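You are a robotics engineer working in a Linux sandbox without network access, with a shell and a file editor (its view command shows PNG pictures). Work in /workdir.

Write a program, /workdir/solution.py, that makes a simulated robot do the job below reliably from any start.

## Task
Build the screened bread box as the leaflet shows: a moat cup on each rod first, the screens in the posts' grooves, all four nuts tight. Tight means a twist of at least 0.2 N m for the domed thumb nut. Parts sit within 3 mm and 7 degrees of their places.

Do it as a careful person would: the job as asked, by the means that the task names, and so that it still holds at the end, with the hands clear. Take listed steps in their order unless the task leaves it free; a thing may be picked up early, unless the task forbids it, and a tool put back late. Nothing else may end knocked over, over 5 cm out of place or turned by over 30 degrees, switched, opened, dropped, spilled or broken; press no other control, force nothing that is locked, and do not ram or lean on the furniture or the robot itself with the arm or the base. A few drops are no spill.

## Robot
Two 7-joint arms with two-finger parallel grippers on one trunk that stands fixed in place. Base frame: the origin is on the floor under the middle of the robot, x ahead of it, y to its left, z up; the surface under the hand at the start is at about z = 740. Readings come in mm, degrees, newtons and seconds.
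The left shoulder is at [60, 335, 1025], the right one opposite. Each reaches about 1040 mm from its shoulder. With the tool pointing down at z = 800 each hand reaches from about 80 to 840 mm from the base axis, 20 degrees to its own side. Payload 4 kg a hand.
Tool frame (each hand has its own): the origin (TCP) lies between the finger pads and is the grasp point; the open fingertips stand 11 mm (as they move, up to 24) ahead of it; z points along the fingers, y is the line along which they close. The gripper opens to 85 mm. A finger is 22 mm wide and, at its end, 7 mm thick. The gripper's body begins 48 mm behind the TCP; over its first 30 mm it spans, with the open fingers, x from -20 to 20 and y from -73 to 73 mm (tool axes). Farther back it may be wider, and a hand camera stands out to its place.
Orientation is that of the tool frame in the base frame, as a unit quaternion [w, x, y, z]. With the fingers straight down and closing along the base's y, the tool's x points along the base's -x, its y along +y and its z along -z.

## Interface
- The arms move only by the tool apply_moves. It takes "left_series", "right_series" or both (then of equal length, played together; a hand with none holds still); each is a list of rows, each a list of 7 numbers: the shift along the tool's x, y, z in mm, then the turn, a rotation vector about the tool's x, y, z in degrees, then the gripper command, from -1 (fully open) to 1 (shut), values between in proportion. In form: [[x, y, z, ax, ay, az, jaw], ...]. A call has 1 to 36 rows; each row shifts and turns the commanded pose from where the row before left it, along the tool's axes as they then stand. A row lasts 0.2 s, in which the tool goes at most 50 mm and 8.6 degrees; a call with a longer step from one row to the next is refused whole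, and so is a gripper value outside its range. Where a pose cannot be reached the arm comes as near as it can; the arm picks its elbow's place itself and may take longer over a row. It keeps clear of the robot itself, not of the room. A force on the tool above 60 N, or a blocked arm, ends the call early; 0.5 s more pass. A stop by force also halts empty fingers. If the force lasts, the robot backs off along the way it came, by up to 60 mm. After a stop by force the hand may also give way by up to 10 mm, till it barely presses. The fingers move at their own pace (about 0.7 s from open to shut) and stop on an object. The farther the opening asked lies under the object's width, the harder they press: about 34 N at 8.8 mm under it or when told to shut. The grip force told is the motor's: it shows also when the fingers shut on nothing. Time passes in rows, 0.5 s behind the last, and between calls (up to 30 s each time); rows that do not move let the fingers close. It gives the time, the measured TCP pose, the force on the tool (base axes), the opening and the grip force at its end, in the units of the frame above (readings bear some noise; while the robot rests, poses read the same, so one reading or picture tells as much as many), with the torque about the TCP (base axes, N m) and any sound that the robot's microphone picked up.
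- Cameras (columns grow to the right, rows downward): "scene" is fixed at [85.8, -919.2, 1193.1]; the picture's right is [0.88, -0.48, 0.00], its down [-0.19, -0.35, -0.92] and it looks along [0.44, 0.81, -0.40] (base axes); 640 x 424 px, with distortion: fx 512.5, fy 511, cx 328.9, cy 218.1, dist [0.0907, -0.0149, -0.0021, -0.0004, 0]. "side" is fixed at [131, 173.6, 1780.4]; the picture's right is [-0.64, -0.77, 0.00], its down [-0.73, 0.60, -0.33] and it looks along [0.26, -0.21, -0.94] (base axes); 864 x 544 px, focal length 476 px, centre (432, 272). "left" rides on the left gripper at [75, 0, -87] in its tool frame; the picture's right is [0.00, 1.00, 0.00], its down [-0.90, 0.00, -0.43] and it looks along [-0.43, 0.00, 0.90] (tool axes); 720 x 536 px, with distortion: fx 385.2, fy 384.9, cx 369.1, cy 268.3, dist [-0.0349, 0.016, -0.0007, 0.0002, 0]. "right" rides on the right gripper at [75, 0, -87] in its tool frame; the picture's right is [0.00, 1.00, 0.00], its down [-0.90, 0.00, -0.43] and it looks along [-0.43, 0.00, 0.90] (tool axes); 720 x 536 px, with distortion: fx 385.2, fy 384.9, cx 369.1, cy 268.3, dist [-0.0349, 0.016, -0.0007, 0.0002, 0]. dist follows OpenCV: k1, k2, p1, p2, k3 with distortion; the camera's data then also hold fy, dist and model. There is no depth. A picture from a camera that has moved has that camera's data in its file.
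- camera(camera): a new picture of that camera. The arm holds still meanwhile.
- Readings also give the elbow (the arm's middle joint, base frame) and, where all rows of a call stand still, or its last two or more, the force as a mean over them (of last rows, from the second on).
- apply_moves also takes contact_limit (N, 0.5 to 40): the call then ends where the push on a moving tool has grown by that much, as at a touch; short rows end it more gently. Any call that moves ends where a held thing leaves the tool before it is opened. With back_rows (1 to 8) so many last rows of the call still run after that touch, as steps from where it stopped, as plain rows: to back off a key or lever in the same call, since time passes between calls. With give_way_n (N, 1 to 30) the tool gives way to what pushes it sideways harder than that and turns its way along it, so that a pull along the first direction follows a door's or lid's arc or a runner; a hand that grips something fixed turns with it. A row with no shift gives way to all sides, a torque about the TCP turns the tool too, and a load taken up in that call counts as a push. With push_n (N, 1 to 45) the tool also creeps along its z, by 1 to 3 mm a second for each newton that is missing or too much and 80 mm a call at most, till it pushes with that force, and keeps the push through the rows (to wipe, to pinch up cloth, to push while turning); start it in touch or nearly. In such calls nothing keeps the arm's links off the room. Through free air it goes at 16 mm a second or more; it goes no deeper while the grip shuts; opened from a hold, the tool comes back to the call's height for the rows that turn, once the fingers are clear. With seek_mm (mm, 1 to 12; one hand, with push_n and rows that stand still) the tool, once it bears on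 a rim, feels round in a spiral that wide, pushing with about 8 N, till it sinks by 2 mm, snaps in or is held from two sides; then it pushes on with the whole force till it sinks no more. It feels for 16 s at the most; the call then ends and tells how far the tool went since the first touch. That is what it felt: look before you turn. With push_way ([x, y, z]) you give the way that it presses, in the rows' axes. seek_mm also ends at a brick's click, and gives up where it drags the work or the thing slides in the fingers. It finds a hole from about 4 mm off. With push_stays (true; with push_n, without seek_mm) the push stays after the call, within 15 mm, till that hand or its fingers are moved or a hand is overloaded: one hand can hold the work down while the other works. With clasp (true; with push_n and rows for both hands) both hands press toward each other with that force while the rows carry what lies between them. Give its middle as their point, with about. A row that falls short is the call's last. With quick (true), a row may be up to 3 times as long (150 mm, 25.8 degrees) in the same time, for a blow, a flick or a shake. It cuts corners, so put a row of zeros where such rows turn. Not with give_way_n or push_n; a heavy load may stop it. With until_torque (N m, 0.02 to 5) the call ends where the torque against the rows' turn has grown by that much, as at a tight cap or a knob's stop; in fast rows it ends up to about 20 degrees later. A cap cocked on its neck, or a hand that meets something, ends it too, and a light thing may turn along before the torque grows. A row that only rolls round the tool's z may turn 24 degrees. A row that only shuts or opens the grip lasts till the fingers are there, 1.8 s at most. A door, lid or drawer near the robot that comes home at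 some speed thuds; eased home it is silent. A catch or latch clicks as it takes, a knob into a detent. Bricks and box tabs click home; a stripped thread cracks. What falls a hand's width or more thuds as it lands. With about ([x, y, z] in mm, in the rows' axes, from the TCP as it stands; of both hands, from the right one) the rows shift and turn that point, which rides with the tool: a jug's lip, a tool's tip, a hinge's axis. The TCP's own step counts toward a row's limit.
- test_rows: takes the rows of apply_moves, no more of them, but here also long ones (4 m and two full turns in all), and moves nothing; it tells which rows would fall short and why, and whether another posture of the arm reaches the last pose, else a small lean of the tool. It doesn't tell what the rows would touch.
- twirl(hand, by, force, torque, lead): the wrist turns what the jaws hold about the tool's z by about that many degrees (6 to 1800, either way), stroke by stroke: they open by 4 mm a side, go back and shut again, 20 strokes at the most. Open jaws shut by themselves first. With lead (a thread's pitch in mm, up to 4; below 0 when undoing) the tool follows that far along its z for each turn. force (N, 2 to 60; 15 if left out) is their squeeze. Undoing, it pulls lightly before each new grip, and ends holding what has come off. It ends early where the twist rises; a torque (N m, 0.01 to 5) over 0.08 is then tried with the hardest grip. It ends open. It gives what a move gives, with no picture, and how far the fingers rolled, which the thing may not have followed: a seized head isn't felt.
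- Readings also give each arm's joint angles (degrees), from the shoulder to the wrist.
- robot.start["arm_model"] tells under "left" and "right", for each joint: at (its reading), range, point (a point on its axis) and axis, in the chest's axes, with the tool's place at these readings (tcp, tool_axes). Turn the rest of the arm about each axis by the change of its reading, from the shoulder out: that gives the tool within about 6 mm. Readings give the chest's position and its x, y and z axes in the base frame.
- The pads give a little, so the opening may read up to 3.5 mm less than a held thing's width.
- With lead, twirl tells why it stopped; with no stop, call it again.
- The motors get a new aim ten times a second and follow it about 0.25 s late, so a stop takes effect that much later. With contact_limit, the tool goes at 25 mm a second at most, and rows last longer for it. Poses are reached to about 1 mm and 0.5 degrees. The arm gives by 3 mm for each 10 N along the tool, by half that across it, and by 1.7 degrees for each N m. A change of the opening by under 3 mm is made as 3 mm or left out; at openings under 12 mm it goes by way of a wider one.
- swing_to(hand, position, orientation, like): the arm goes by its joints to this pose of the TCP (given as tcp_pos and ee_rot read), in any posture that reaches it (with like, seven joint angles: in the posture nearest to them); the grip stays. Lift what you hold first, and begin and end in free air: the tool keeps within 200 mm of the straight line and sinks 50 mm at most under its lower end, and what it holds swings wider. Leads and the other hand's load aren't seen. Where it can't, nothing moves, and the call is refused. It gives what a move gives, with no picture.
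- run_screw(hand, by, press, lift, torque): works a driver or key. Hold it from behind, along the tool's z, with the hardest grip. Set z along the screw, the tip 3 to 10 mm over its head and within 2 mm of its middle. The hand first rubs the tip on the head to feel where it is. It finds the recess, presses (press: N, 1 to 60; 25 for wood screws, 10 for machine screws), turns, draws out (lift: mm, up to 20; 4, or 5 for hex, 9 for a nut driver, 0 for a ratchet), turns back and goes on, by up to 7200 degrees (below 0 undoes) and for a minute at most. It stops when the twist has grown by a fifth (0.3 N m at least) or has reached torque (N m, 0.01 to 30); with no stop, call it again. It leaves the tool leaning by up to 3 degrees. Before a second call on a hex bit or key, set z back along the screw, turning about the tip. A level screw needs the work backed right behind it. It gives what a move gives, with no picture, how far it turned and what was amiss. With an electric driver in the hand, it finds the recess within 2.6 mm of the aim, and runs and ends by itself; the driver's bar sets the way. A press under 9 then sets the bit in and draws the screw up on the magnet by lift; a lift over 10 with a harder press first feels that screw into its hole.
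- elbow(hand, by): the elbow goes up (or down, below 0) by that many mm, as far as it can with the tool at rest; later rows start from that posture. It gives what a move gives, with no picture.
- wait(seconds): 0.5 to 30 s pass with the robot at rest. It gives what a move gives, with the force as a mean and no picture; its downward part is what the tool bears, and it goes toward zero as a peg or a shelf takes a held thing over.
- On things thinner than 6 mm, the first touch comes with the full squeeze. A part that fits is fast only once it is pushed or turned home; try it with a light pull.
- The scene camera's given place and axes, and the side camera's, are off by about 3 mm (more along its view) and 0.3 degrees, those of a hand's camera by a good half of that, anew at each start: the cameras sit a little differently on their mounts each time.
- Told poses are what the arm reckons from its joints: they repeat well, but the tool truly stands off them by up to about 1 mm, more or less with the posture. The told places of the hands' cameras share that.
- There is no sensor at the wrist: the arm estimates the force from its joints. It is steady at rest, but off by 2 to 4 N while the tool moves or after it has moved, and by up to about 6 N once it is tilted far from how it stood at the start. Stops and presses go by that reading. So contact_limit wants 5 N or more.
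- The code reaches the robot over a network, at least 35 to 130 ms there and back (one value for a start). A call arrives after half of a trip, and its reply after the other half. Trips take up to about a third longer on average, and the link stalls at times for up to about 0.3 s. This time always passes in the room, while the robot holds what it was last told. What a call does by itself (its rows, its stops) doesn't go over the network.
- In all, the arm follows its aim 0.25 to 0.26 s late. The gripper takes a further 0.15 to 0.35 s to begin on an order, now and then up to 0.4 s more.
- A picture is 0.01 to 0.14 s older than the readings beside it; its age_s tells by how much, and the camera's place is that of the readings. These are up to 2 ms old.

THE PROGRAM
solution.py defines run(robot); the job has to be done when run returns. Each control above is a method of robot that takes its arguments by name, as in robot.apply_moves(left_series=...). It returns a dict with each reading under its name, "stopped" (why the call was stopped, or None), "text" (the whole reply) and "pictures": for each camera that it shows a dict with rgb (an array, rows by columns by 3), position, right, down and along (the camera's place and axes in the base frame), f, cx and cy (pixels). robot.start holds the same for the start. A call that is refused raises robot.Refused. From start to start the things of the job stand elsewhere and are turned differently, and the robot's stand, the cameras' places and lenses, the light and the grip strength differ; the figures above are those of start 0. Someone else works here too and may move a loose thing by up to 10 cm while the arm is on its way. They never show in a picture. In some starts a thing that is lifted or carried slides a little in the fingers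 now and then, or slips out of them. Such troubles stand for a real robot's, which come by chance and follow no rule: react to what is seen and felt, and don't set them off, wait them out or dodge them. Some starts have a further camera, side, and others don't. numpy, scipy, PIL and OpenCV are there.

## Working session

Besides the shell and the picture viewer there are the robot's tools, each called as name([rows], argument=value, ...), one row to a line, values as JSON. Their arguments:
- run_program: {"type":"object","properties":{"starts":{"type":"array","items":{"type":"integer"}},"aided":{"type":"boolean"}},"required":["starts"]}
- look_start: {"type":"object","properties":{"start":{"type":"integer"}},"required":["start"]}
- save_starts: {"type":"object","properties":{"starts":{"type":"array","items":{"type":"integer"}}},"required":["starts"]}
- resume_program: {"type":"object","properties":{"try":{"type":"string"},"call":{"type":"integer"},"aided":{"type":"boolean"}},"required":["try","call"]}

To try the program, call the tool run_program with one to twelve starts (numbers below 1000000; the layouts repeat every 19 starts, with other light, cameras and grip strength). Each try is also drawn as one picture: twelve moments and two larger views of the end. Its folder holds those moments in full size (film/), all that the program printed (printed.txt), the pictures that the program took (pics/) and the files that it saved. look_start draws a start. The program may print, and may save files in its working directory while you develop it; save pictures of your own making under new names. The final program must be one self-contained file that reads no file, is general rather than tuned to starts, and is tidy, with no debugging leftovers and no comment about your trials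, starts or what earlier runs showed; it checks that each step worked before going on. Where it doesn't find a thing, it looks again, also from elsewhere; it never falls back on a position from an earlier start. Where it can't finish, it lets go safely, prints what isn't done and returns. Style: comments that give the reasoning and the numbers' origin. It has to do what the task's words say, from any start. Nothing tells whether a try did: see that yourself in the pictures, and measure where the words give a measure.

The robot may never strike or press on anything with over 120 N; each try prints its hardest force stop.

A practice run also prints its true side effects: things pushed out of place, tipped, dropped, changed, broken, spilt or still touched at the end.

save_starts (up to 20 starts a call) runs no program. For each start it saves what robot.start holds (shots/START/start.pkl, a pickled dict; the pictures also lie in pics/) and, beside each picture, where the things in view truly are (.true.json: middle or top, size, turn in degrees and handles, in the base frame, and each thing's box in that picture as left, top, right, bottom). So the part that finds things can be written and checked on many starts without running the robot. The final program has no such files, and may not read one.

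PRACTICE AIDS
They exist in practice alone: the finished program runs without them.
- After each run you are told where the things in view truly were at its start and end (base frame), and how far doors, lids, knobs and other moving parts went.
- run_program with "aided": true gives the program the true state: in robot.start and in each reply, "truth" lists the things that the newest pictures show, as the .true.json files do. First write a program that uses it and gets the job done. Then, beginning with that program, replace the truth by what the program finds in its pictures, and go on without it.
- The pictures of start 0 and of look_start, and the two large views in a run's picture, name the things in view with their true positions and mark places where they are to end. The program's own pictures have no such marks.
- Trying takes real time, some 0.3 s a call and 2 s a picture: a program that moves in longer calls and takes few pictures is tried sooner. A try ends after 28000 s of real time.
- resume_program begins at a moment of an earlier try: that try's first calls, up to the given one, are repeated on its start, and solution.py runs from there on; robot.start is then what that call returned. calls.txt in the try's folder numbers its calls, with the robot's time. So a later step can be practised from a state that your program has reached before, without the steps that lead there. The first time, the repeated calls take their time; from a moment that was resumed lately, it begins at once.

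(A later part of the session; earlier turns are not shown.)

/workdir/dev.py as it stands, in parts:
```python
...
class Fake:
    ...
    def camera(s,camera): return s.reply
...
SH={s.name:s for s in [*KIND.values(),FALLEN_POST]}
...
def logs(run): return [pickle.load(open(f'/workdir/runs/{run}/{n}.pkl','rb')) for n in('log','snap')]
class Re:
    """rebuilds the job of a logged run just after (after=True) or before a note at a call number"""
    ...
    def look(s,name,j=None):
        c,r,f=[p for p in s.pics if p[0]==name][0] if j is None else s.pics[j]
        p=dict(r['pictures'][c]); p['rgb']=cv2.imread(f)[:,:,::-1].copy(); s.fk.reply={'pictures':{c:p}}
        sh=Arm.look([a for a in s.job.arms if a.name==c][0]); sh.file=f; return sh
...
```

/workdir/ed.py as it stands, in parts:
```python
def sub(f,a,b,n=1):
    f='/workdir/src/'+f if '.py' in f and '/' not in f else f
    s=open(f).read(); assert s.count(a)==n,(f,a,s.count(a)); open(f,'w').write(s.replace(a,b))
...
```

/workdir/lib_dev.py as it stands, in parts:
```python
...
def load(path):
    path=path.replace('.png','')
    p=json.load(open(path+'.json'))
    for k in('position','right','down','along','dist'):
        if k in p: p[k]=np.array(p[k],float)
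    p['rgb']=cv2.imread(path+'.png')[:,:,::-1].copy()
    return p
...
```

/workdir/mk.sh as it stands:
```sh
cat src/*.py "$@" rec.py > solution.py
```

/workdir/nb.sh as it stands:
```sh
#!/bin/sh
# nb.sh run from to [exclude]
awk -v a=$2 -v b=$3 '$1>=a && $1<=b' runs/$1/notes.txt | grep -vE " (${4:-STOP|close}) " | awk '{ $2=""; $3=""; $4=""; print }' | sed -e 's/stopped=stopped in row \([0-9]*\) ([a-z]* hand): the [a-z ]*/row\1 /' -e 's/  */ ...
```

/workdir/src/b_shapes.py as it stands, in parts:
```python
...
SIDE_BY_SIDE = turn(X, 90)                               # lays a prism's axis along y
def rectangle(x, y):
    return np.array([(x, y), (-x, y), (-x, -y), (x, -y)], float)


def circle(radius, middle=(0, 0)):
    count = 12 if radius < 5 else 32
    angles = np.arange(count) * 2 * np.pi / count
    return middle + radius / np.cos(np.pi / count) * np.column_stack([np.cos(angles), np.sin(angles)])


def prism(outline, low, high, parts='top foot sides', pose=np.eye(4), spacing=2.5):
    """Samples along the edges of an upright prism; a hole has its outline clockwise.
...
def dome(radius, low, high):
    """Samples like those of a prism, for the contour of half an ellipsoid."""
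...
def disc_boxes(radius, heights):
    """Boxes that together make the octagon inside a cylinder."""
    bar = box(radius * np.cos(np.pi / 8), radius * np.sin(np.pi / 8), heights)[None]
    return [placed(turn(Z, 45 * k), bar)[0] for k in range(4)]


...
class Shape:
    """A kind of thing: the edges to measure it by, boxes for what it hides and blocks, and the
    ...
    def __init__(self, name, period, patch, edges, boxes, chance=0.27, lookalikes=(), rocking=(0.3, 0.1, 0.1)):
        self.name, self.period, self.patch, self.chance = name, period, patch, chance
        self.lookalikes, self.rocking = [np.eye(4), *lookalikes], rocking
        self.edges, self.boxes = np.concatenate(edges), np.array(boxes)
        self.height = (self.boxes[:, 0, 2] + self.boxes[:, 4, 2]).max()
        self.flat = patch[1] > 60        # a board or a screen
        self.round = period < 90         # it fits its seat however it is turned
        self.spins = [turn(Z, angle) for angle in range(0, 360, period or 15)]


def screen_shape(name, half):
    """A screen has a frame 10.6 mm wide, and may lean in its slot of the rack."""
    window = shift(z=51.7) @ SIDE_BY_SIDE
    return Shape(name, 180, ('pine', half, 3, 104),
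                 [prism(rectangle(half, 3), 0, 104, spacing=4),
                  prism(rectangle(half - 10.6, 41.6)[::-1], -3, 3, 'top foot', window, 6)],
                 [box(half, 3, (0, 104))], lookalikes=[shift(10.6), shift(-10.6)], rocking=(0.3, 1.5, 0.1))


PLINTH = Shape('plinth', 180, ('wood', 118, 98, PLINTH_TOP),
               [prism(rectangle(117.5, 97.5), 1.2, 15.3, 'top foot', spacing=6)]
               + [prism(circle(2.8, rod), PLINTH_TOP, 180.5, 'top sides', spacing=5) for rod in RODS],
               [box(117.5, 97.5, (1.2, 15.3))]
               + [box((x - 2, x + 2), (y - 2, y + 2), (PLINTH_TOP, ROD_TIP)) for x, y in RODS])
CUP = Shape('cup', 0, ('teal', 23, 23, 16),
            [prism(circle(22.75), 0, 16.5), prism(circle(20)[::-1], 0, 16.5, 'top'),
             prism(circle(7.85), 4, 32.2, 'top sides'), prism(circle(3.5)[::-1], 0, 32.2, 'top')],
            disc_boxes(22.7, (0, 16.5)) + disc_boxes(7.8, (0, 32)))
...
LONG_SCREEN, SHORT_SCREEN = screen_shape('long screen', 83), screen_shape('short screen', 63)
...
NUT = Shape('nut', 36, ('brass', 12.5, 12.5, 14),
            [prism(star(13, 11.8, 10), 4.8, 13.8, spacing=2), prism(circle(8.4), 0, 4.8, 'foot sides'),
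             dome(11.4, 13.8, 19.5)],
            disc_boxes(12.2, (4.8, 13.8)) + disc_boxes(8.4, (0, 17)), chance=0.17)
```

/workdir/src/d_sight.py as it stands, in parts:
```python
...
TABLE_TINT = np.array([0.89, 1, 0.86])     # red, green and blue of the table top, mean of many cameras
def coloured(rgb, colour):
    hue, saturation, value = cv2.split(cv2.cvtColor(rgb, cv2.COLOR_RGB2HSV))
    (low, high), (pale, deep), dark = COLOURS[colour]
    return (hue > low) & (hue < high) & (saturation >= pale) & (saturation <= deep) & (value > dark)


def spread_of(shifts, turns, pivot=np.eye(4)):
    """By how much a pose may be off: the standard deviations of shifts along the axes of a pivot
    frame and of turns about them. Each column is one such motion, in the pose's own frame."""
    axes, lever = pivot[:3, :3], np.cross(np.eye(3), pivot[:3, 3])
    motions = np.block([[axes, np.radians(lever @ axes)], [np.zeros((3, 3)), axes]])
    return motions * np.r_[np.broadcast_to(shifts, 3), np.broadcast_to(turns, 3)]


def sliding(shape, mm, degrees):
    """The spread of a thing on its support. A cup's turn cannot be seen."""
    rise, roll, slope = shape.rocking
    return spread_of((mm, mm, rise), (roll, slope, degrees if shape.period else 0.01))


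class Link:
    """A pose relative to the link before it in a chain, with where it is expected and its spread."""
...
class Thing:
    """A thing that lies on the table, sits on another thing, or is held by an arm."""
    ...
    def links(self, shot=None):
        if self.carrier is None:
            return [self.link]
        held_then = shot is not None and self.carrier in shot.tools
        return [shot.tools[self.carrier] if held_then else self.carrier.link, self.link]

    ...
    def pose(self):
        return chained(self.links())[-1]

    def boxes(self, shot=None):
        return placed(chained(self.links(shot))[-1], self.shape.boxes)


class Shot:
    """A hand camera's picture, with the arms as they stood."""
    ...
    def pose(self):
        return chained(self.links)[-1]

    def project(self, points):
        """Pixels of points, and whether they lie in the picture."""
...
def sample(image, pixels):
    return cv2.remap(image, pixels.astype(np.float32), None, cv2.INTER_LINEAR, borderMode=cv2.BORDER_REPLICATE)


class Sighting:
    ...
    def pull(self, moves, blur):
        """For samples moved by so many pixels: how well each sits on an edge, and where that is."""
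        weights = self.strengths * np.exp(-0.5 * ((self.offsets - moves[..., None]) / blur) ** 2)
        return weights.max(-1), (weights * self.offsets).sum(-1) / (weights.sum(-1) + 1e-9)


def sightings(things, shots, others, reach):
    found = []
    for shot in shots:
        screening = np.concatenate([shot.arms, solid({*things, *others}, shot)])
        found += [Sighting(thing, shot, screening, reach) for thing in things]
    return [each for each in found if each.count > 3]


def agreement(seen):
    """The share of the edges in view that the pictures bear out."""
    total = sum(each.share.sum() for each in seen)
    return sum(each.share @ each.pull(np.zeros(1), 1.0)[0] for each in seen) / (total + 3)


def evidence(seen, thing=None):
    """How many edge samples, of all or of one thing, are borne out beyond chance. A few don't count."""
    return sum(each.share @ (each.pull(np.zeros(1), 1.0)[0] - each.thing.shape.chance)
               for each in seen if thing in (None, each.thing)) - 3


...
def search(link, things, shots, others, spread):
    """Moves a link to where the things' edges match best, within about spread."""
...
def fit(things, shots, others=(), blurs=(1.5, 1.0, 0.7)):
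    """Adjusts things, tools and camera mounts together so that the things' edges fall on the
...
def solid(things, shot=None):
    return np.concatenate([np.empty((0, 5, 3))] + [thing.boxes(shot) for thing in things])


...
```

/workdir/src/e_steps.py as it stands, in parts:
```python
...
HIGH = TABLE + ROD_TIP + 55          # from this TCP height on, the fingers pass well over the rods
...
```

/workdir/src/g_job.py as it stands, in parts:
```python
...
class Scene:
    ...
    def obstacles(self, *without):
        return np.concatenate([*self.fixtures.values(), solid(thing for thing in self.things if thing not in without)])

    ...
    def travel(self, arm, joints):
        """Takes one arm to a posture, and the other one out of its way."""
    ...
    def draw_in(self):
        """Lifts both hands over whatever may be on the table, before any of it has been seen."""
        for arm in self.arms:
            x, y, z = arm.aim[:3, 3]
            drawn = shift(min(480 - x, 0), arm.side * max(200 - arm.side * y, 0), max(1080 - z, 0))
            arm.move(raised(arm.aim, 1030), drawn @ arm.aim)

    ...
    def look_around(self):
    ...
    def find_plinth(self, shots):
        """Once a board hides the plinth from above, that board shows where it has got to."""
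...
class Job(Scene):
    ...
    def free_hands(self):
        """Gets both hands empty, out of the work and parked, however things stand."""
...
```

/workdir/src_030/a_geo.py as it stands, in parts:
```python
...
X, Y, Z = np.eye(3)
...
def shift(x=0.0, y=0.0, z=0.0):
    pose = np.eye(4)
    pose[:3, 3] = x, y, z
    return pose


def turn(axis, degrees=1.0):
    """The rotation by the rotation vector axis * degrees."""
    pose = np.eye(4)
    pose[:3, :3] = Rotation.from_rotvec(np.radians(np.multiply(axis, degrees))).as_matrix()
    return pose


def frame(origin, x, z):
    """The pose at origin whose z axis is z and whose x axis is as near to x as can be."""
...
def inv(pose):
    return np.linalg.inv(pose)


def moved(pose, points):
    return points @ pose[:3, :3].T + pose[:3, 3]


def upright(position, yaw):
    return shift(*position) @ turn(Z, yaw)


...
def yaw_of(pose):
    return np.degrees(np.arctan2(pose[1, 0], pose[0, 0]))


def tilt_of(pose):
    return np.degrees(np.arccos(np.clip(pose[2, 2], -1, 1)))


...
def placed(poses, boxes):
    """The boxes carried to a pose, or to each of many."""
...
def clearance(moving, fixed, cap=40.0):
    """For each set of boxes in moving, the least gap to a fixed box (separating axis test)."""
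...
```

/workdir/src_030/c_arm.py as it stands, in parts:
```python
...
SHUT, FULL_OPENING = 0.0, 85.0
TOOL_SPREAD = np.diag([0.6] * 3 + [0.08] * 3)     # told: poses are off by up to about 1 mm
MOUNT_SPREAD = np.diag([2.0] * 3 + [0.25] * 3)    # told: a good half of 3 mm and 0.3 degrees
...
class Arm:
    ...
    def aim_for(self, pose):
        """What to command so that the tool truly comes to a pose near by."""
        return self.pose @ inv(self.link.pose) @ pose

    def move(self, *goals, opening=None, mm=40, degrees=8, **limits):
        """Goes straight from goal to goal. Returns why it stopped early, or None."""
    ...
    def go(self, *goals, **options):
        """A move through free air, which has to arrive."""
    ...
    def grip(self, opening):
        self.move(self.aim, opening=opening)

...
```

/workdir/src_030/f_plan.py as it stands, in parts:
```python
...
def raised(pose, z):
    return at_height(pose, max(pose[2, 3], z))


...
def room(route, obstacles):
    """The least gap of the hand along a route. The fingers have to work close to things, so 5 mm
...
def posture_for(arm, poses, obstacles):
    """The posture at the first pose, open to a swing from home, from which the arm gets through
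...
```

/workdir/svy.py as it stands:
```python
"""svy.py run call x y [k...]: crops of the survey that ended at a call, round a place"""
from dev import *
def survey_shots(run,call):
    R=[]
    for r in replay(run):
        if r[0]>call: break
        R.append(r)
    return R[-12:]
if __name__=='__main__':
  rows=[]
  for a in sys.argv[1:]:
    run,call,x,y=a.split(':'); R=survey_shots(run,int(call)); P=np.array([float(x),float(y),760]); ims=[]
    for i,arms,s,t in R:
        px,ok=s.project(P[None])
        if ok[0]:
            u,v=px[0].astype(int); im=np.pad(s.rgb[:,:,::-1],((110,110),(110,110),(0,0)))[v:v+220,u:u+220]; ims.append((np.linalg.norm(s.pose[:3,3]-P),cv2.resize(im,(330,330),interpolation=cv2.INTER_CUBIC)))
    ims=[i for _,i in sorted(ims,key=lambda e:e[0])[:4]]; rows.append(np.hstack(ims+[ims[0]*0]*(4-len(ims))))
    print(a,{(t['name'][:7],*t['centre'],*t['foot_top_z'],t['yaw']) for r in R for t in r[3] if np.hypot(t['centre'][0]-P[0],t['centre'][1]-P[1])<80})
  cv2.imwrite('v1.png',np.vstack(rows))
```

```bash
cd /workdir; sed -i 's/im=np.pad(s.rgb\[:,:,::-1\],((110,110),(110,110),(0,0)))\[v:v+220,u:u+220\]/H=int(os.environ.get("H",110)); im=np.pad(s.rgb[:,:,::-1],((H,H),(H,H),(0,0)))[v:v+2*H,u:u+2*H]/' svy.py; W=170 sh nb.sh 033_start70 410 500 "STOP|line|turned|measure" | cut -c1-150 | head; H=140 python svy.py 033_start57:457:414:194 033_start70:450:400:250 | cut -c1-600;  W=170 sh nb.sh 033_start57 410 430 "STOP|line|turned|measure" | cut -c1-150 | head -4
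```

```text
410 seated miss=[-0. -0.3 -0.3] turned=0.0 tilt=0.3
410 way what=long screen arm=left at=[376. 301. 746.] seat=0 to=[619. 3. 796.] worth=-25
415 close near=['plin', 138, 0.7, 'cup', 97, 0.63, 'floo', 177, 0.74, 'long', 55, 0.75, 'long', 34, 0.34, 'shor', 26, 0.61, 'shor', 72, 0.62, 'post', 
419 trouble what=the left hand did not arrive: stopped in row 4 left hand: the held thing left the tool; the comman
450 survey plint549,3,-89 cup618,93,-59 floor549,2,-89 long 479,2,91 post480,-88,0 post620,-87,90 post477,92,-90 post618,93,180 cup480,-88,91 cup478,9
450 way what=long screen arm=left at=[377. 298. 746.] seat=0 to=[619. 4. 796.] worth=-25
454 close near=['plin', 135, 0.69, 'cup', 93, 0.62, 'floo', 149, 0.68, 'long', 24, 0.32, 'post', 90, 0.58, 'post', 43, 0.52, 'cup', 125, 0.74, 'long',
460 sunk mm=3.6
476 down height=87.4  force=[-0.7, -1.4, 0.3]
480 down slid=0.1  force=[-1.4, -0.5, 2.9]
033_start57:457:414:194 set()
033_start70:450:400:250 set()
418 way what=short screen arm=right at=[316. 264. 746.] seat=0 to=[ 508. -129. 796.] worth=-16
421 close near=['shor', 216, 0.56, 'shor', 108, 0.77] at=[315.7 261.9 746. ] tilt=0.1
426 trouble what=the right hand did not arrive: stopped in row 6 right hand: the held thing left the tool; the comm
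```

View /workdir/v1.png

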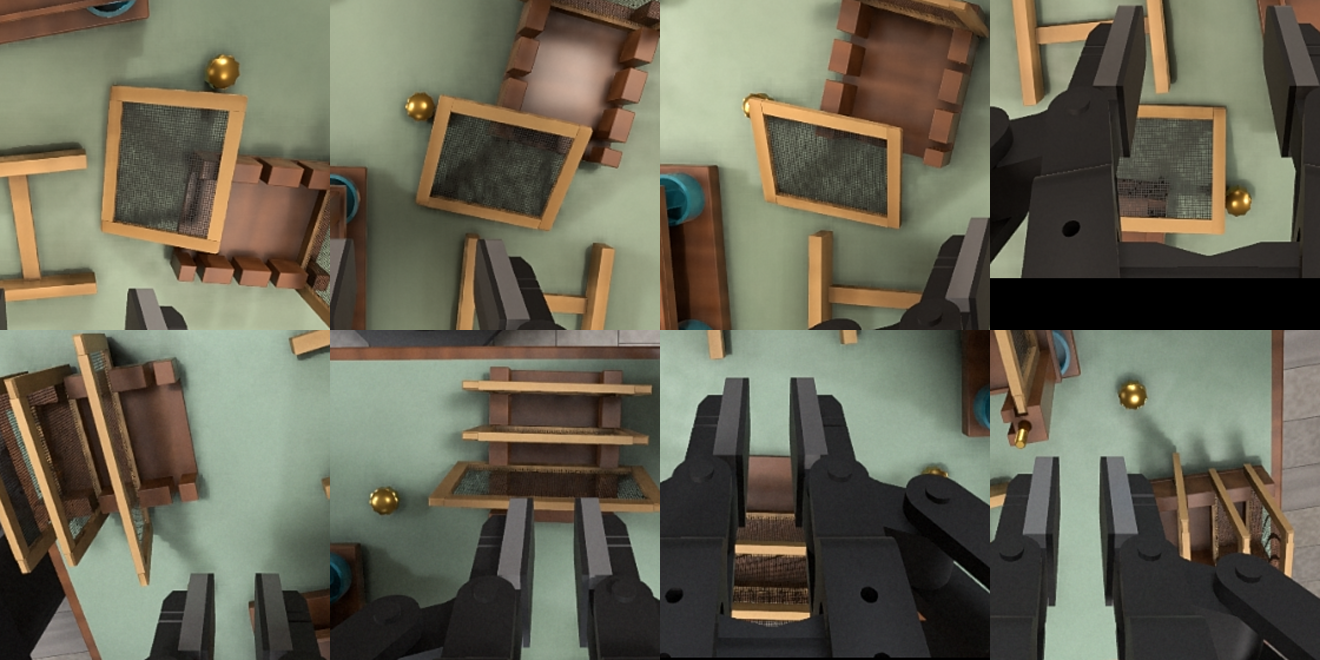

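```bash
cd /workdir; cp -r src src_033; cat ed.py; cat > closeset.py <<'E'
from dev import *
out=[]
for d in sorted(glob.glob('runs/029_*')+glob.glob('runs/03[03]_*')):
    run=d[5:]
    try: L,S=logs(run)
    except Exception: continue
    for s in S:
        if s['tag']=='close' and s['part'] is not None and s['things'][s['part']][0] in('nut','cup'):
            r=Re(run,s['call'],tag='close'); sh=r.shots[0]; sh.links[0].pose=s['cams'][0]@inv(sh.links[1].pose)
            c,rep,f=r.pics[0]
            out.append(dict(run=run,call=s['call'],name=r.part.shape.name,pose=r.part.pose,file=f,pic=rep['pictures'][c],tool=sh.links[0].pose,mount=sh.links[1].pose,arms=sh.arms,
                others=[(t.shape.name,t.pose) for t in r.job.things if t is not r.part]))
pickle.dump(out,open('closeset.pkl','wb')); print(len(out),sum(o['name']=='nut' for o in out))
E
time python closeset.py
```

```text
def sub(f,a,b,n=1):
    f='/workdir/src/'+f if '.py' in f and '/' not in f else f
    s=open(f).read(); assert s.count(a)==n,(f,a,s.count(a)); open(f,'w').write(s.replace(a,b))
def between(f,a,b,new):
    f='/workdir/src/'+f; s=open(f).read(); i=s.index(a); j=s.index(b,i+1) if b else len(s); open(f,'w').write(s[:i]+new+s[j:])
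255 120
real	0m13.392s
user	0m12.250s
sys	0m0.410s
```

```bash
cd /workdir; cat > t.py <<'E'
from ed import *
sub('b_shapes.py',"""        self.height = (self.boxes[:, 0, 2] + self.boxes[:, 4, 2]).max()
""","""        self.height = self.edges[:, 0, 2].max()
""")
sub('b_shapes.py',"""        self.spins = [turn(Z, angle) for angle in range(0, 360, period or 15)]
""","""        self.spins = [turn(Z, angle) for angle in range(0, 360, period or 15)]
        # A part that has fallen over is a shape of its own: whole is then the upright shape, and
        # stance its pose in this one. kin are the ways to lie that look alike from afar.
        self.whole, self.stance, self.kin = self, np.eye(4), [self]

    def tipped(self, how, tilt):
        \"\"\"This round part as it rests when its top has tipped toward +x by so many degrees.\"\"\"
        stance = turn(Y, tilt) @ shift(z=-self.height / 2)
        spin = turn(Z, self.period / 2 * (tilt < 180))       # a nut lies between two of its points
        stance = shift(z=-moved(stance @ spin, self.edges[:, 0])[:, 2].min()) @ stance
        shape = Shape(f'{self.name} {how}', 360 if tilt < 180 else self.period, self.patch,
                      [placed(stance @ spin, self.edges)], placed(stance, self.boxes), self.chance,
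                      [turn(Z, yaw) for yaw in range(30, 360 * (tilt < 180), 30)], (0.5, 3, 3))
        shape.whole, shape.stance, shape.kin = self, stance, self.kin
        self.kin.append(shape)
        return shape
""")
sub('b_shapes.py',"""             dome(11.4, 13.8, 19.5)],
            disc_boxes(12.2, (4.8, 13.8)) + disc_boxes(8.4, (0, 17)), chance=0.17)""","""             dome(11.4, 13.8, 19.5), *(prism(circle(r)[::-1], 0, 0, 'foot') for r in (3.1, 4.4))],
            disc_boxes(12.2, (4.8, 13.8)) + disc_boxes(8.4, (0, 17)), chance=0.17)
NUT_ON_EDGE, NUT_ON_SIDE, NUT_ON_HEAD = NUT.tipped('on edge', 52), NUT.tipped('on its side', 90), NUT.tipped('upside down', 180)
CUP_ON_SIDE, CUP_ON_HEAD = CUP.tipped('on its side', 90), CUP.tipped('upside down', 134)""")
E
python t.py; cat > lie.py <<'E'
from dev import *
D=pickle.load(open('closeset.pkl','rb'))
class A: pass
def shot_of(o):
    s=Shot.__new__(Shot); p=o['pic']; s.focal=np.array([p['f'],p['fy']]); s.centre=np.array([p['cx'],p['cy']]); s.distortion=p['dist']
    s.tools={}; s.links=[Link(o['tool'],TOOL_SPREAD),Link(o['mount'],MOUNT_SPREAD/6)]; s.arms=o['arms']; s.rgb=cv2.imread(o['file'])[:,:,::-1].copy()
    s.light=cv2.GaussianBlur((s.rgb.astype(np.float32)/255)**2.2,(0,0),0.6); return s
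if __name__=='__main__':
  kind=sys.argv[1]; res=[]
  for o in D:
    if o['name']!=kind: continue
    s=shot_of(o); others=[Thing(SH[n],p,np.eye(6)) for n,p in o['others']]; whole=SH[kind]
    level=min((740,756,770,776,796,909,915),key=lambda z:abs(z-o['pose'][2,3]))
    start=upright((*o['pose'][:2,3],level),yaw_of(o['pose'])); row=[]
    for shape in whole.kin:
        best=[]
        for ch in shape.lookalikes:
            t=Thing(shape,start@ch,np.eye(6)); search(t.link,[t],[s],others,sliding(shape,2,12))
            seen=sightings([t],[s],others,3); n=sum(e.share.sum() for e in seen); best.append((agreement(seen),n,t.pose))
        row.append(best)
    res.append((o['run'],o['call'],row))
  pickle.dump(res,open(f'lie_{kind}.pkl','wb'))
E
time sh par.sh lie.py nut cup; cat > lie2.py <<'E'
import pickle,sys,numpy as np
R=pickle.load(open(f'lie_{sys.argv[1]}.pkl','rb')); c=float(sys.argv[2]); out=[]
for run,call,row in R:
    b=[max(x,key=lambda e:(e[0]-c)*e[1]) for x in row]; sc=np.array([(a-c)*n for a,n,_ in b])
    out.append((sc[0]-sc[1:].max(),f"{run[4:]}:{call} best {sc.argmax()} "+' '.join(f'{a:.2f}/{n:.0f}' for a,n,_ in b)))
for m,l in sorted(out)[:int(sys.argv[3])]: print(f'{m:6.1f}',l)
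E
python lie2.py nut 0.3 36; python lie2.py cup 0.3 5
```

```text
 -22.4 start61:1065 best 2 0.26/85 0.32/92 0.50/97 0.27/119
 -21.9 start61:971 best 2 0.27/94 0.30/64 0.46/116 0.28/114
 -12.5 start71:1481 best 3 0.54/84 0.37/91 0.37/80 0.57/117
 -11.2 start61:933 best 2 0.26/86 0.28/75 0.40/76 0.26/119
 -10.3 start71:1817 best 3 0.47/87 0.38/92 0.31/91 0.52/113
 -10.2 start61:728 best 1 0.35/61 0.46/86 0.23/82 0.20/98
  -9.0 start75:2092 best 3 0.51/85 0.37/92 0.36/83 0.55/109
  -7.2 start71:942 best 3 0.61/40 0.42/91 0.28/76 0.52/89
  -6.4 start75:1399 best 3 0.54/76 0.40/89 0.34/90 0.53/108
  -6.4 start75:951 best 3 0.65/40 0.39/90 0.26/83 0.52/92
  -6.4 start75:741 best 3 0.58/60 0.48/88 0.36/81 0.54/97
  -5.2 start75:1149 best 3 0.59/60 0.47/88 0.37/81 0.53/97
  -3.5 start75:2200 best 3 0.53/68 0.37/68 0.29/92 0.47/109
  -1.7 start71:1322 best 3 0.61/76 0.40/80 0.34/88 0.53/111
  -1.1 start75:1438 best 3 0.54/67 0.43/78 0.33/105 0.46/109
  -0.5 start62:581 best 1 0.38/64 0.36/85 0.30/82 0.25/97
   0.1 start71:840 best 0 0.51/76 0.34/94 0.29/90 0.44/112
   0.5 start71:1602 best 0 0.52/76 0.35/93 0.29/86 0.45/112
   1.4 start75:1650 best 0 0.65/40 0.44/90 0.27/75 0.37/91
   1.6 start68:623 best 0 0.37/61 0.33/86 0.27/82 0.26/93
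   2.0 start75:1190 best 0 0.45/62 0.32/87 0.26/82 0.37/98
   3.0 start61:852 best 0 0.72/40 0.45/91 0.29/77 0.35/94
   3.6 start39:575 best 0 0.49/59 0.39/87 0.26/82 0.22/99
   3.6 start50:817 best 0 0.56/40 0.38/89 0.24/76 0.31/93
   3.7 start75:2392 best 0 0.43/60 0.35/85 0.28/78 0.33/95
   3.8 start53:648 best 0 0.66/40 0.42/87 0.26/78 0.37/95
   3.8 start61:665 best 0 0.51/60 0.40/87 0.34/78 0.35/97
   3.9 start38:628 best 0 0.45/61 0.36/91 0.30/82 0.28/94
   3.9 start68:701 best 0 0.40/61 0.32/93 0.25/82 0.27/93
   4.0 start68:675 best 0 0.37/60 0.30/81 0.24/82 0.24/93
   4.3 start75:1675 best 0 0.56/68 0.37/67 0.24/82 0.42/106
   4.5 start71:1166 best 0 0.60/63 0.37/83 0.32/82 0.44/99
   4.7 start70:731 best 0 0.57/40 0.37/92 0.26/74 0.31/89
   4.8 start59:609 best 0 0.57/40 0.37/86 0.21/79 0.30/94
   4.8 start43:658 best 0 0.36/61 0.28/82 0.26/80 0.22/97
   5.1 start66:524 best 0 0.46/60 0.35/85 0.30/77 0.28/100
 -36.2 start50:64 best 1 0.05/170 0.24/108 0.02/64
 -24.3 start71:123 best 1 0.05/174 0.06/82 0.03/84
  41.8 start55:35 best 0 0.50/172 0.15/91 0.18/64
  53.6 start41:35 best 0 0.55/172 0.12/91 0.18/85
  56.5 start44:127 best 0 0.57/172 0.18/86 0.13/64
real	1m18.544s
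user	2m12.982s
sys	0m0.499s
```

```bash
cd /workdir; cat > lie3.py <<'E'
from lie import *
R={(r[4:],c):row for r,c,row in pickle.load(open('lie_nut.pkl','rb'))}; ims=[]
for a in sys.argv[1:]:
    run,call,k=a.split(':'); o=[o for o in D if o['run'][4:]==run and o['call']==int(call)][0]; s=shot_of(o); k=int(k)
    b=max(R[run,int(call)][k],key=lambda e:(e[0]-.3)*e[1]); t=Thing(NUT.kin[k],b[2],np.eye(6)); seen=sightings([t],[s],[],3)
    u,v=s.project(moved(t.pose,10*Z[None]))[0][0].astype(int); h=42
    im=cv2.resize(s.rgb[v-h:v+h,u-h:u+h,::-1],None,fx=4,fy=4,interpolation=cv2.INTER_CUBIC)
    for p,w in zip(seen[0].pixels,seen[0].pull(np.zeros(1),1.0)[0]):
        cv2.circle(im,tuple(np.round(((p-(u-h,v-h)+.5)*4-.5)*8).astype(int).tolist()),12,(0,255,0) if w>.4 else (0,0,255),-1,cv2.LINE_AA,3)
    ims.append(im); print(a,round(tilt_of(t.pose),1),t.pose[:3,3])
while len(ims)%4: ims.append(ims[0]*0)
cv2.imwrite('v1.png',np.vstack([np.hstack(ims[i:i+4]) for i in range(0,len(ims),4)]))
E
python lie3.py start75:1650:3 start75:1190:3 start75:2392:3 start71:1166:3 start71:840:3 start75:741:3 start61:728:1 start61:971:2 start62:581:0 start68:623:0 start61:852:0 start61:1065:2 >/dev/null
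```

```text
(no output)
```

View /workdir/v1.png

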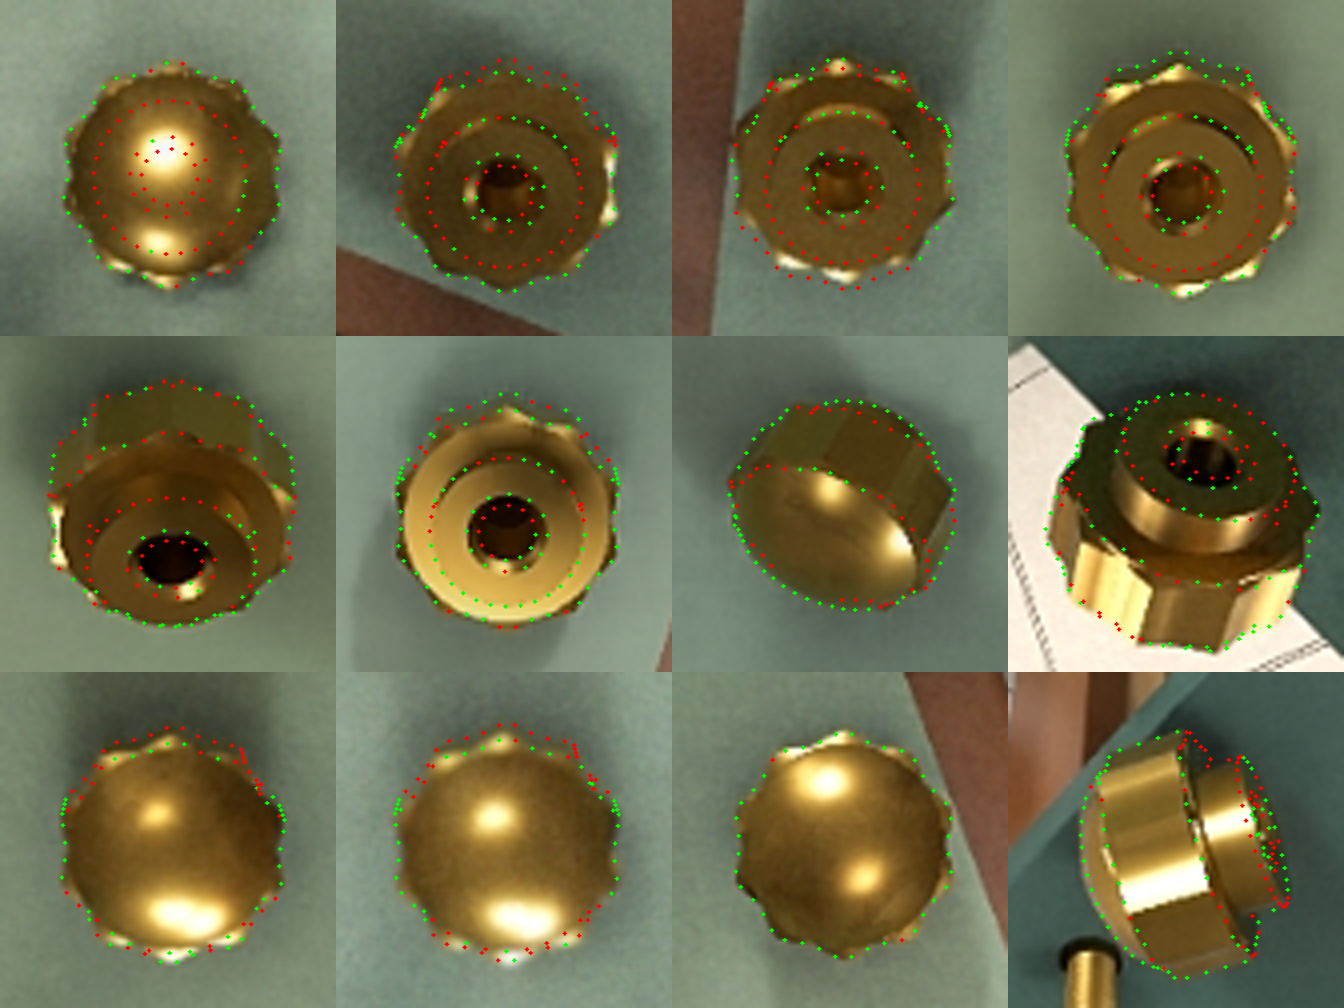

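```bash
cd /workdir; cat > lie4.py <<'E'
from lie import *
R={(r,c):row for r,c,row in pickle.load(open('lie_nut.pkl','rb'))}; out=[]
def dark(t,s):
    rings=[moved(t.pose@t.shape.stance,np.column_stack([np.vstack([circle(r) for r in rs]),np.zeros(sum(len(circle(r)) for r in rs))])) for rs in((1,2,2.7),(5.5,7))]
    v=[sample(s.light,s.project(p)[0][None])[0].mean(-1) for p in rings]
    return np.percentile(v[0],30)/np.percentile(v[1],30)
for o in D:
    if o['name']!='nut': continue
    row=R[o['run'],o['call']]; s=shot_of(o); b=[max(x,key=lambda e:(e[0]-.3)*e[1]) for x in row]; sc=np.array([(a-.3)*n for a,n,_ in b])
    out.append((dark(Thing(NUT_ON_HEAD,b[3][2],np.eye(6)),s),f"{o['run'][4:]}:{o['call']} {sc.round(0)}"))
for m,l in sorted(out)[:28]: print(f'{m:6.2f}',l)
E
python lie4.py
```

```text
  0.00 start75:2092 [18.  6.  5. 27.]
  0.00 start71:1817 [15.  7.  0. 25.]
  0.00 start71:1322 [24.  8.  4. 25.]
  0.00 start71:1481 [20.  6.  6. 32.]
  0.01 start75:1399 [18.  9.  4. 25.]
  0.02 start75:2200 [15.  5. -1. 19.]
  0.02 start71:840 [16.  4. -1. 16.]
  0.03 start75:1149 [17. 15.  5. 23.]
  0.03 start75:741 [17. 16.  5. 23.]
  0.04 start71:1602 [17.  5. -1. 16.]
  0.04 start75:1675 [17.  5. -5. 13.]
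  0.05 start75:1882 [19.  6. -3. 14.]
  0.05 start75:1438 [16. 10.  4. 17.]
  0.07 start75:951 [14.  8. -3. 20.]
  0.09 start71:942 [13. 11. -1. 20.]
  0.25 start71:1166 [19.  6.  2. 14.]
  0.25 start71:684 [17.  7.  2. 11.]
  0.32 start75:1190 [ 9.  2. -3.  7.]
  0.48 start75:2392 [ 8.  4. -1.  3.]
  0.62 start67:616 [15.  1. -4.  5.]
  0.66 start46:558 [18.  1. -3.  3.]
  0.83 start59:583 [12.  2. -4.  0.]
  0.83 start74:675 [19.  3. -2.  5.]
  0.84 start70:757 [14. -2. -5.  1.]
  0.84 start48:640 [12. -2. -5.  0.]
  0.88 start64:744 [11.  6. -7.  3.]
  0.92 start59:634 [10. -4. -7. -5.]
  0.92 start61:933 [-3. -1.  8. -5.]
```

```bash
cd /workdir; cat > exp/fs.py <<'E'

def window_poses(shape, shot):
    """Rough poses of a screen from each four-cornered hole in a patch of pine."""
    rgb = cv2.GaussianBlur(shot.rgb, (3, 3), 0).astype(np.float32) / 255
    table = rgb[coloured(rgb, 'table')][::20]
    if len(table) > 1000:
        rgb *= TABLE_TINT / np.median(table / table[:, 1:2], 0)
    mask = cv2.morphologyEx(coloured(rgb, 'pine').astype(np.uint8), cv2.MORPH_CLOSE, np.ones((3, 3), np.uint8))
    contours, family = cv2.findContours(mask, cv2.RETR_CCOMP, cv2.CHAIN_APPROX_SIMPLE)
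    window = moved(shift(z=51.7) @ SIDE_BY_SIDE, np.column_stack([rectangle(shape.patch[1] - 10.6, 41.6), np.zeros(4)]))
    lens = np.array([[shot.focal[0], 0, shot.centre[0]], [0, shot.focal[1], shot.centre[1]], [0, 0, 1]])
    for contour, (*_, parent) in zip(contours, family[0] if contours else []):
        corners = cv2.approxPolyDP(cv2.convexHull(contour), 0.03 * cv2.arcLength(contour, True), True)[:, 0]
        if parent >= 0 and len(corners) == 4 and cv2.contourArea(contour) > 1000:
            for first in range(2):
                for spin, place, error in zip(*cv2.solvePnPGeneric(window, np.roll(corners, first, 0).astype(float), lens, np.array(shot.distortion), flags=cv2.SOLVEPNP_IPPE)[1:]):
                    yield error[0], shot.pose @ shift(*place.ravel()) @ turn(np.degrees(spin.ravel()))


def find_screen(shape, shots, others):
    ranked = []
    spread = spread_of(4, 3, shift(z=52))
    for shot in shots:
        for error, pose in window_poses(shape, shot):
            thing = Thing(shape, pose, spread)
            if error < 4 and clearance(thing.boxes()[None], solid(others))[0] > -4:
                for _ in range(2):
                    search(thing.link, [thing], shots, others, spread)
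                seen = sightings([thing], shots, others, 3)
                ranked.append((evidence(seen), agreement(seen), error, thing))
    return sorted(ranked, key=lambda entry: -entry[0])
E
cat > t.py <<'E'
from dev import *
exec(open('exp/fs.py').read())
for call in 457,485,553,581:
    r=Re('033_start57',call,tag='survey'); others=[t for t in r.job.things if not(t.shape is SHORT_SCREEN and t.carrier is None and t.pose[1,3]<0)]
    t0=time.time(); R=find_screen(SHORT_SCREEN,r.shots,others); print(call,len(R),round(time.time()-t0,1))
    for e,a,err,t in R[:4]: print(f'  {e:.0f} {a:.2f} {err:.1f}',moved(t.pose,52*Z),t.pose[:3,1],moved(t.pose,np.array([[63,0,0],[-63,0,0],[63,0,104],[-63,0,104]]))[:,2])
E
python t.py
```

```text
457 5 1.9
  337 0.79 0.4 [413.94 195.36 763.81] [ 0.41 -0.09  0.91] [785.96 785.32 742.31 741.67]
  335 0.79 0.5 [413.76 195.4  763.89] [ 0.41 -0.09  0.91] [741.85 742.45 785.32 785.92]
  53 0.36 2.3 [413.17 193.32 762.03] [ 0.17 -0.37  0.92] [794.97 756.43 767.64 729.1 ]
  -50 0.19 3.0 [410.84 222.03 812.23] [ 0.68 -0.07  0.73] [763.16 847.87 776.58 861.3 ]
485 7 2.5
  367 0.78 0.2 [414.11 195.41 763.73] [ 0.41 -0.09  0.91] [785.88 784.93 742.53 741.58]
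  367 0.78 0.3 [414.11 195.41 763.72] [ 0.41 -0.09  0.91] [785.86 784.91 742.53 741.58]
  53 0.36 2.9 [411.07 178.3  789.03] [ 0.65 -0.28  0.71] [756.03 841.82 736.25 822.04]
  -34 0.22 3.3 [410.61 198.98 753.55] [-0.68 -0.57  0.46] [792.3  685.82 821.28 714.79]
553 4 1.5
  349 0.78 0.5 [413.91 195.76 763.61] [ 0.4  -0.09  0.91] [741.71 742.64 784.58 785.52]
  17 0.30 3.0 [412.04 179.25 783.57] [ 0.65 -0.34  0.68] [755.07 840.7  726.44 812.07]
  -29 0.22 3.2 [413.9  194.02 756.99] [-0.47 -0.79  0.4 ] [702.4  817.69 696.29 811.59]
  -66 0.17 3.5 [412.58 182.63 780.5 ] [-0.84 -0.3   0.44] [852.85 778.23 782.78 708.16]
581 5 1.6
  331 0.79 0.4 [413.97 195.68 763.94] [ 0.41 -0.09  0.91] [785.91 785.36 742.52 741.96]
  330 0.79 0.1 [413.8  195.73 763.99] [ 0.41 -0.09  0.91] [742.13 742.63 785.34 785.84]
  54 0.36 2.3 [413.02 194.18 761.42] [ 0.15 -0.36  0.92] [793.03 754.69 768.14 729.8 ]
  -24 0.23 2.6 [415.02 215.19 798.2 ] [ 0.79 -0.06  0.61] [739.79 836.71 759.69 856.62]
```

```bash
cd /workdir; python mkres.py 033_start57 525; cat > exp/barpinch.py <<'E'

def run(robot):
    job = Job(robot); job.draw_in(); job.free_hands()
    shots = job.look_around(); job.find_plinth(shots)
    s = find_screen(SHORT_SCREEN, shots, job.things)[0][3]
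    pose = s.pose
    if pose[2, 1] < 0: pose = pose @ turn(Z, 180)
    if pose[2, 2] < 0: pose = pose @ shift(z=104) @ turn(Y, 180)
    s.link = Link(pose, spread_of(1, 1, shift(z=52))); job.things.append(s)
    print(pose.round(2))
    best = None
    for z in 5.3, 98.7:
        for side in 1, -1:
            hold = frame((0, 0, z), side * X, -Y) @ shift(z=-24.3)
            for arm in job.arms:
                poses = [raised(pose @ hold @ shift(z=-50), HIGH), pose @ hold @ shift(z=-50), pose @ hold, raised(pose @ hold, HIGH)]
                gap = room([(p, 20) for p in poses], job.obstacles(s)); joints, ease = posture_for(arm, poses, job.obstacles())
                print(z, side, arm.name, round(gap), round(ease))
                if gap > 3 and ease > 4 and (best is None or ease - z / 5 > best[0]): best = ease - z / 5, arm, joints, hold
    _, arm, joints, hold = best
    job.travel(arm, joints); arm.go(pose @ hold @ shift(z=-50), opening=20)
    shots = [arm.look()]; search(s.link, [s], shots, job.things, s.link.spread); seen = fit([s], shots, job.things); pose = s.pose
    print(agreement(seen), pose[:3, 3])
    arm.go(arm.aim_for(pose @ hold @ shift(z=-10)))
    st = arm.move(arm.aim_for(pose @ hold @ shift(z=2)), mm=1, contact_limit=5)
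    print(st, (inv(pose) @ arm.link.pose @ shift(z=24.2))[:3, 3], arm.state[arm.name + '_force'])
    arm.look(); arm.grip(SHUT); print('w', arm.width); arm.look()
    print(arm.move(shift(z=60) @ arm.aim, mm=8), arm.width); arm.look()
    print(arm.move(shift(z=90) @ arm.aim, mm=25), arm.width); arm.look(); robot.camera(camera='scene')
E
sh mk.sh exp/state.py exp/fs.py exp/barpinch.py
```

```text
(no output)
```

resume_program(try="033_start57", call=525)

```text
start 57: the program ran to its end; ended at 1182 s after 30 calls; force stops 0; side effects: none; picture: runs/034_start57/film.png
truly, at the start (base frame, mm): bread box plinth middle [510.0, -40.0, 831.0], turned -90.0 degrees; rimmed floor board middle [541.0, 231.0, 768.0], turned -94.0 degrees; green roof board middle [501.0, -295.0, 769.0], turned -81.0 degrees; moat cup middle [293.0, -211.0, 756.0], turned -91.0 degrees; grooved post middle [371.0, -141.0, 792.0], turned -62.0 degrees; moat cup middle [285.0, -281.0, 756.0], turned -95.0 degrees; grooved post middle [354.0, -276.0, 792.0], turned 65.0 degrees; moat cup middle [300.0, -391.0, 756.0], turned -90.0 degrees; grooved post middle [315.0, -335.0, 792.0], turned 7.0 degrees; moat cup middle [355.0, -477.0, 756.0], turned 70.0 degrees; grooved post middle [504.0, -446.0, 792.0], turned -178.0 degrees; long fly screen middle [383.0, 245.0, 798.0], turned -105.0 degrees; long fly screen middle [350.0, 254.0, 798.0], turned -105.0 degrees; short fly screen middle [317.0, 263.0, 798.0], turned -105.0 degrees; short fly screen middle [284.0, 271.0, 798.0], turned -105.0 degrees; domed thumb nut middle [348.0, -10.0, 750.0], turned -51.0 degrees
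truly, at the end (base frame, mm): bread box plinth middle [511.0, -40.0, 831.0], turned -91.0 degrees; rimmed floor board middle [511.0, -41.0, 794.0], turned -91.0 degrees; green roof board middle [501.0, -295.0, 769.0], turned -81.0 degrees; moat cup middle [443.0, 51.0, 772.0], turned -124.0 degrees; grooved post middle [439.0, -128.0, 848.0], turned -1.0 degrees; moat cup middle [583.0, 49.0, 772.0], turned -77.0 degrees; grooved post middle [579.0, -132.0, 848.0], turned 90.0 degrees; moat cup middle [439.0, -129.0, 772.0], turned -95.0 degrees; grooved post middle [442.0, 51.0, 848.0], turned -91.0 degrees; moat cup middle [579.0, -132.0, 772.0], turned 71.0 degrees; grooved post middle [582.0, 49.0, 848.0], turned 179.0 degrees; long fly screen middle [580.0, -40.0, 848.0], turned -91.0 degrees; long fly screen middle [440.0, -38.0, 848.0], turned -91.0 degrees; short fly screen middle [414.0, 194.0, 764.0], turned -102.0 degrees; short fly screen middle [510.0, -130.0, 848.0], turned 178.0 degrees; domed thumb nut middle [348.0, -10.0, 750.0], turned -51.0 degrees
[[ -0.2    0.41  -0.89 460.47]
 [ -0.98  -0.09   0.18 186.37]
 [ -0.01   0.91   0.42 741.99]
 [  0.     0.     0.     1.  ]]
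5.3 1 left -4 18
ost recent call last):
  File "solution.py", line 2169, in run
    try: _run(r)
         ~~~~^^^
  File "solution.py", line 2110, in run
    print(z, side, arm.name, round(gap), round(ease))
                                         ~~~~~^^^^^^
OverflowError: cannot convert float infinity to integer
```

```bash
cd /workdir; sed -i 's/round(gap), round(ease))/np.round(gap), np.round(ease))/' exp/barpinch.py; sh mk.sh exp/state.py exp/fs.py exp/barpinch.py
```

```text
(no output)
```

resume_program(try="033_start57", call=525)

```text
start 57: the program ran to its end; ended at 1184 s after 30 calls; force stops 0; side effects: none; picture: runs/035_start57/film.png
truly, at the start (base frame, mm): bread box plinth middle [510.0, -40.0, 831.0], turned -90.0 degrees; rimmed floor board middle [541.0, 231.0, 768.0], turned -94.0 degrees; green roof board middle [501.0, -295.0, 769.0], turned -81.0 degrees; moat cup middle [293.0, -211.0, 756.0], turned -91.0 degrees; grooved post middle [371.0, -141.0, 792.0], turned -62.0 degrees; moat cup middle [285.0, -281.0, 756.0], turned -95.0 degrees; grooved post middle [354.0, -276.0, 792.0], turned 65.0 degrees; moat cup middle [300.0, -391.0, 756.0], turned -90.0 degrees; grooved post middle [315.0, -335.0, 792.0], turned 7.0 degrees; moat cup middle [355.0, -477.0, 756.0], turned 70.0 degrees; grooved post middle [504.0, -446.0, 792.0], turned -178.0 degrees; long fly screen middle [383.0, 245.0, 798.0], turned -105.0 degrees; long fly screen middle [350.0, 254.0, 798.0], turned -105.0 degrees; short fly screen middle [317.0, 263.0, 798.0], turned -105.0 degrees; short fly screen middle [284.0, 271.0, 798.0], turned -105.0 degrees; domed thumb nut middle [348.0, -10.0, 750.0], turned -51.0 degrees
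truly, at the end (base frame, mm): bread box plinth middle [511.0, -40.0, 831.0], turned -91.0 degrees; rimmed floor board middle [511.0, -41.0, 794.0], turned -91.0 degrees; green roof board middle [501.0, -295.0, 769.0], turned -81.0 degrees; moat cup middle [443.0, 51.0, 772.0], turned -124.0 degrees; grooved post middle [439.0, -128.0, 848.0], turned -1.0 degrees; moat cup middle [583.0, 49.0, 772.0], turned -77.0 degrees; grooved post middle [579.0, -132.0, 848.0], turned 90.0 degrees; moat cup middle [439.0, -129.0, 772.0], turned -95.0 degrees; grooved post middle [442.0, 51.0, 848.0], turned -91.0 degrees; moat cup middle [579.0, -132.0, 772.0], turned 71.0 degrees; grooved post middle [582.0, 49.0, 848.0], turned 179.0 degrees; long fly screen middle [580.0, -40.0, 848.0], turned -91.0 degrees; long fly screen middle [440.0, -38.0, 848.0], turned -91.0 degrees; short fly screen middle [414.0, 194.0, 764.0], turned -102.0 degrees; short fly screen middle [510.0, -130.0, 848.0], turned 178.0 degrees; domed thumb nut middle [348.0, -10.0, 750.0], turned -51.0 degrees
[[ -0.2    0.4   -0.89 460.44]
 [ -0.98  -0.09   0.18 186.43]
 [ -0.01   0.91   0.41 741.98]
 [  0.     0.     0.     1.  ]]
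5.3 1 left -4 18.0
5.3 1 right -4 -inf
5.3 -1 left -4 18.0
5.3 -1 right -4 -inf
98.7 1 left -4 28.0
98.7 1 right -4 9.0
98.7 -1 left -4 28.0
98.7 -1 right -4 9.0
Traceback (most recent call last):
  File "solution.py", line 2169, in run
    try: _run(r)
         ~~~~^^^
  File "solution.py", line 2112, in run
    _, arm, joints, hold = best
    ^^^^^^^^^^^^^^^^^^^^
TypeError: cannot unpack non-iterable NoneType object
```

```bash
cd /workdir; sed -i 's/if gap > 3 and ease > 4/if ease > 4/; s/^                print(z, side.*$/                pass/' exp/barpinch.py; sh mk.sh exp/state.py exp/fs.py exp/barpinch.py
```

```text
(no output)
```

resume_program(try="033_start57", call=525)

```text
start 57: the program ran to its end; ended at 1204 s after 35 calls; force stops 0; side effects: fs rest left is still touched; picture: runs/036_start57/film.png
truly, at the start (base frame, mm): bread box plinth middle [510.0, -40.0, 831.0], turned -90.0 degrees; rimmed floor board middle [541.0, 231.0, 768.0], turned -94.0 degrees; green roof board middle [501.0, -295.0, 769.0], turned -81.0 degrees; moat cup middle [293.0, -211.0, 756.0], turned -91.0 degrees; grooved post middle [371.0, -141.0, 792.0], turned -62.0 degrees; moat cup middle [285.0, -281.0, 756.0], turned -95.0 degrees; grooved post middle [354.0, -276.0, 792.0], turned 65.0 degrees; moat cup middle [300.0, -391.0, 756.0], turned -90.0 degrees; grooved post middle [315.0, -335.0, 792.0], turned 7.0 degrees; moat cup middle [355.0, -477.0, 756.0], turned 70.0 degrees; grooved post middle [504.0, -446.0, 792.0], turned -178.0 degrees; long fly screen middle [383.0, 245.0, 798.0], turned -105.0 degrees; long fly screen middle [350.0, 254.0, 798.0], turned -105.0 degrees; short fly screen middle [317.0, 263.0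, 798.0], turned -105.0 degrees; short fly screen middle [284.0, 271.0, 798.0], turned -105.0 degrees; domed thumb nut middle [348.0, -10.0, 750.0], turned -51.0 degrees
truly, at the end (base frame, mm): bread box plinth middle [511.0, -40.0, 831.0], turned -91.0 degrees; rimmed floor board middle [511.0, -41.0, 794.0], turned -91.0 degrees; green roof board middle [501.0, -295.0, 769.0], turned -81.0 degrees; moat cup middle [443.0, 51.0, 772.0], turned -124.0 degrees; grooved post middle [439.0, -128.0, 848.0], turned -1.0 degrees; grooved post middle [579.0, -132.0, 848.0], turned 90.0 degrees; moat cup middle [439.0, -129.0, 772.0], turned -95.0 degrees; grooved post middle [442.0, 51.0, 848.0], turned -91.0 degrees; moat cup middle [579.0, -132.0, 772.0], turned 71.0 degrees; grooved post middle [582.0, 49.0, 848.0], turned 179.0 degrees; long fly screen middle [580.0, -40.0, 848.0], turned -91.0 degrees; long fly screen middle [440.0, -38.0, 848.0], turned -91.0 degrees; short fly screen middle [414.0, 194.0, 764.0], turned -102.0 degrees; short fly screen middle [510.0, -130.0, 848.0], turned 178.0 degrees; domed thumb nut middle [348.0, -10.0, 750.0], turned -51.0 degrees; domed thumb nut middle [258.0, 26.0, 750.0], turned -122.0 degrees
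[[ -0.2    0.41  -0.89 460.31]
 [ -0.98  -0.09   0.18 186.37]
 [ -0.01   0.91   0.42 741.97]
 [  0.     0.     0.     1.  ]]
0.7548402460046489 [460.65 185.8  743.7 ]
(arm.aim_for(pose @ hold @ shift(z=-10)))
    ~~~~~~^^^^^^^^^^^^^^^^^^^^^^^^^^^^^^^^^^^^^^^^^
  File "solution.py", line 522, in go
    raise Trouble(f'the {self.name} hand did not arrive: {stopped or miss.round(1)}')
<run_path>.Trouble: the left hand did not arrive: [ 2.2 -1.8  6.7 -0.4 -0.4 -0.1]
```

```bash
cd /workdir; f=$(ls runs/036_start57/pics/*_left.png | sort | tail -1); cp $f v1.png; ls runs/036_start57/pics | tail -3; python - <<'E'
import json
for t in json.load(open('shots/0/pics/000_side.true.json')): print(t['name'],t.get('centre'),t.get('size'))
E
```

```text
607_right.png
611_left.json
611_left.pngTraceback (most recent call last):
  File "<stdin>", line 2, in <module>
TypeError: string indices must be integers, not 'str'
```

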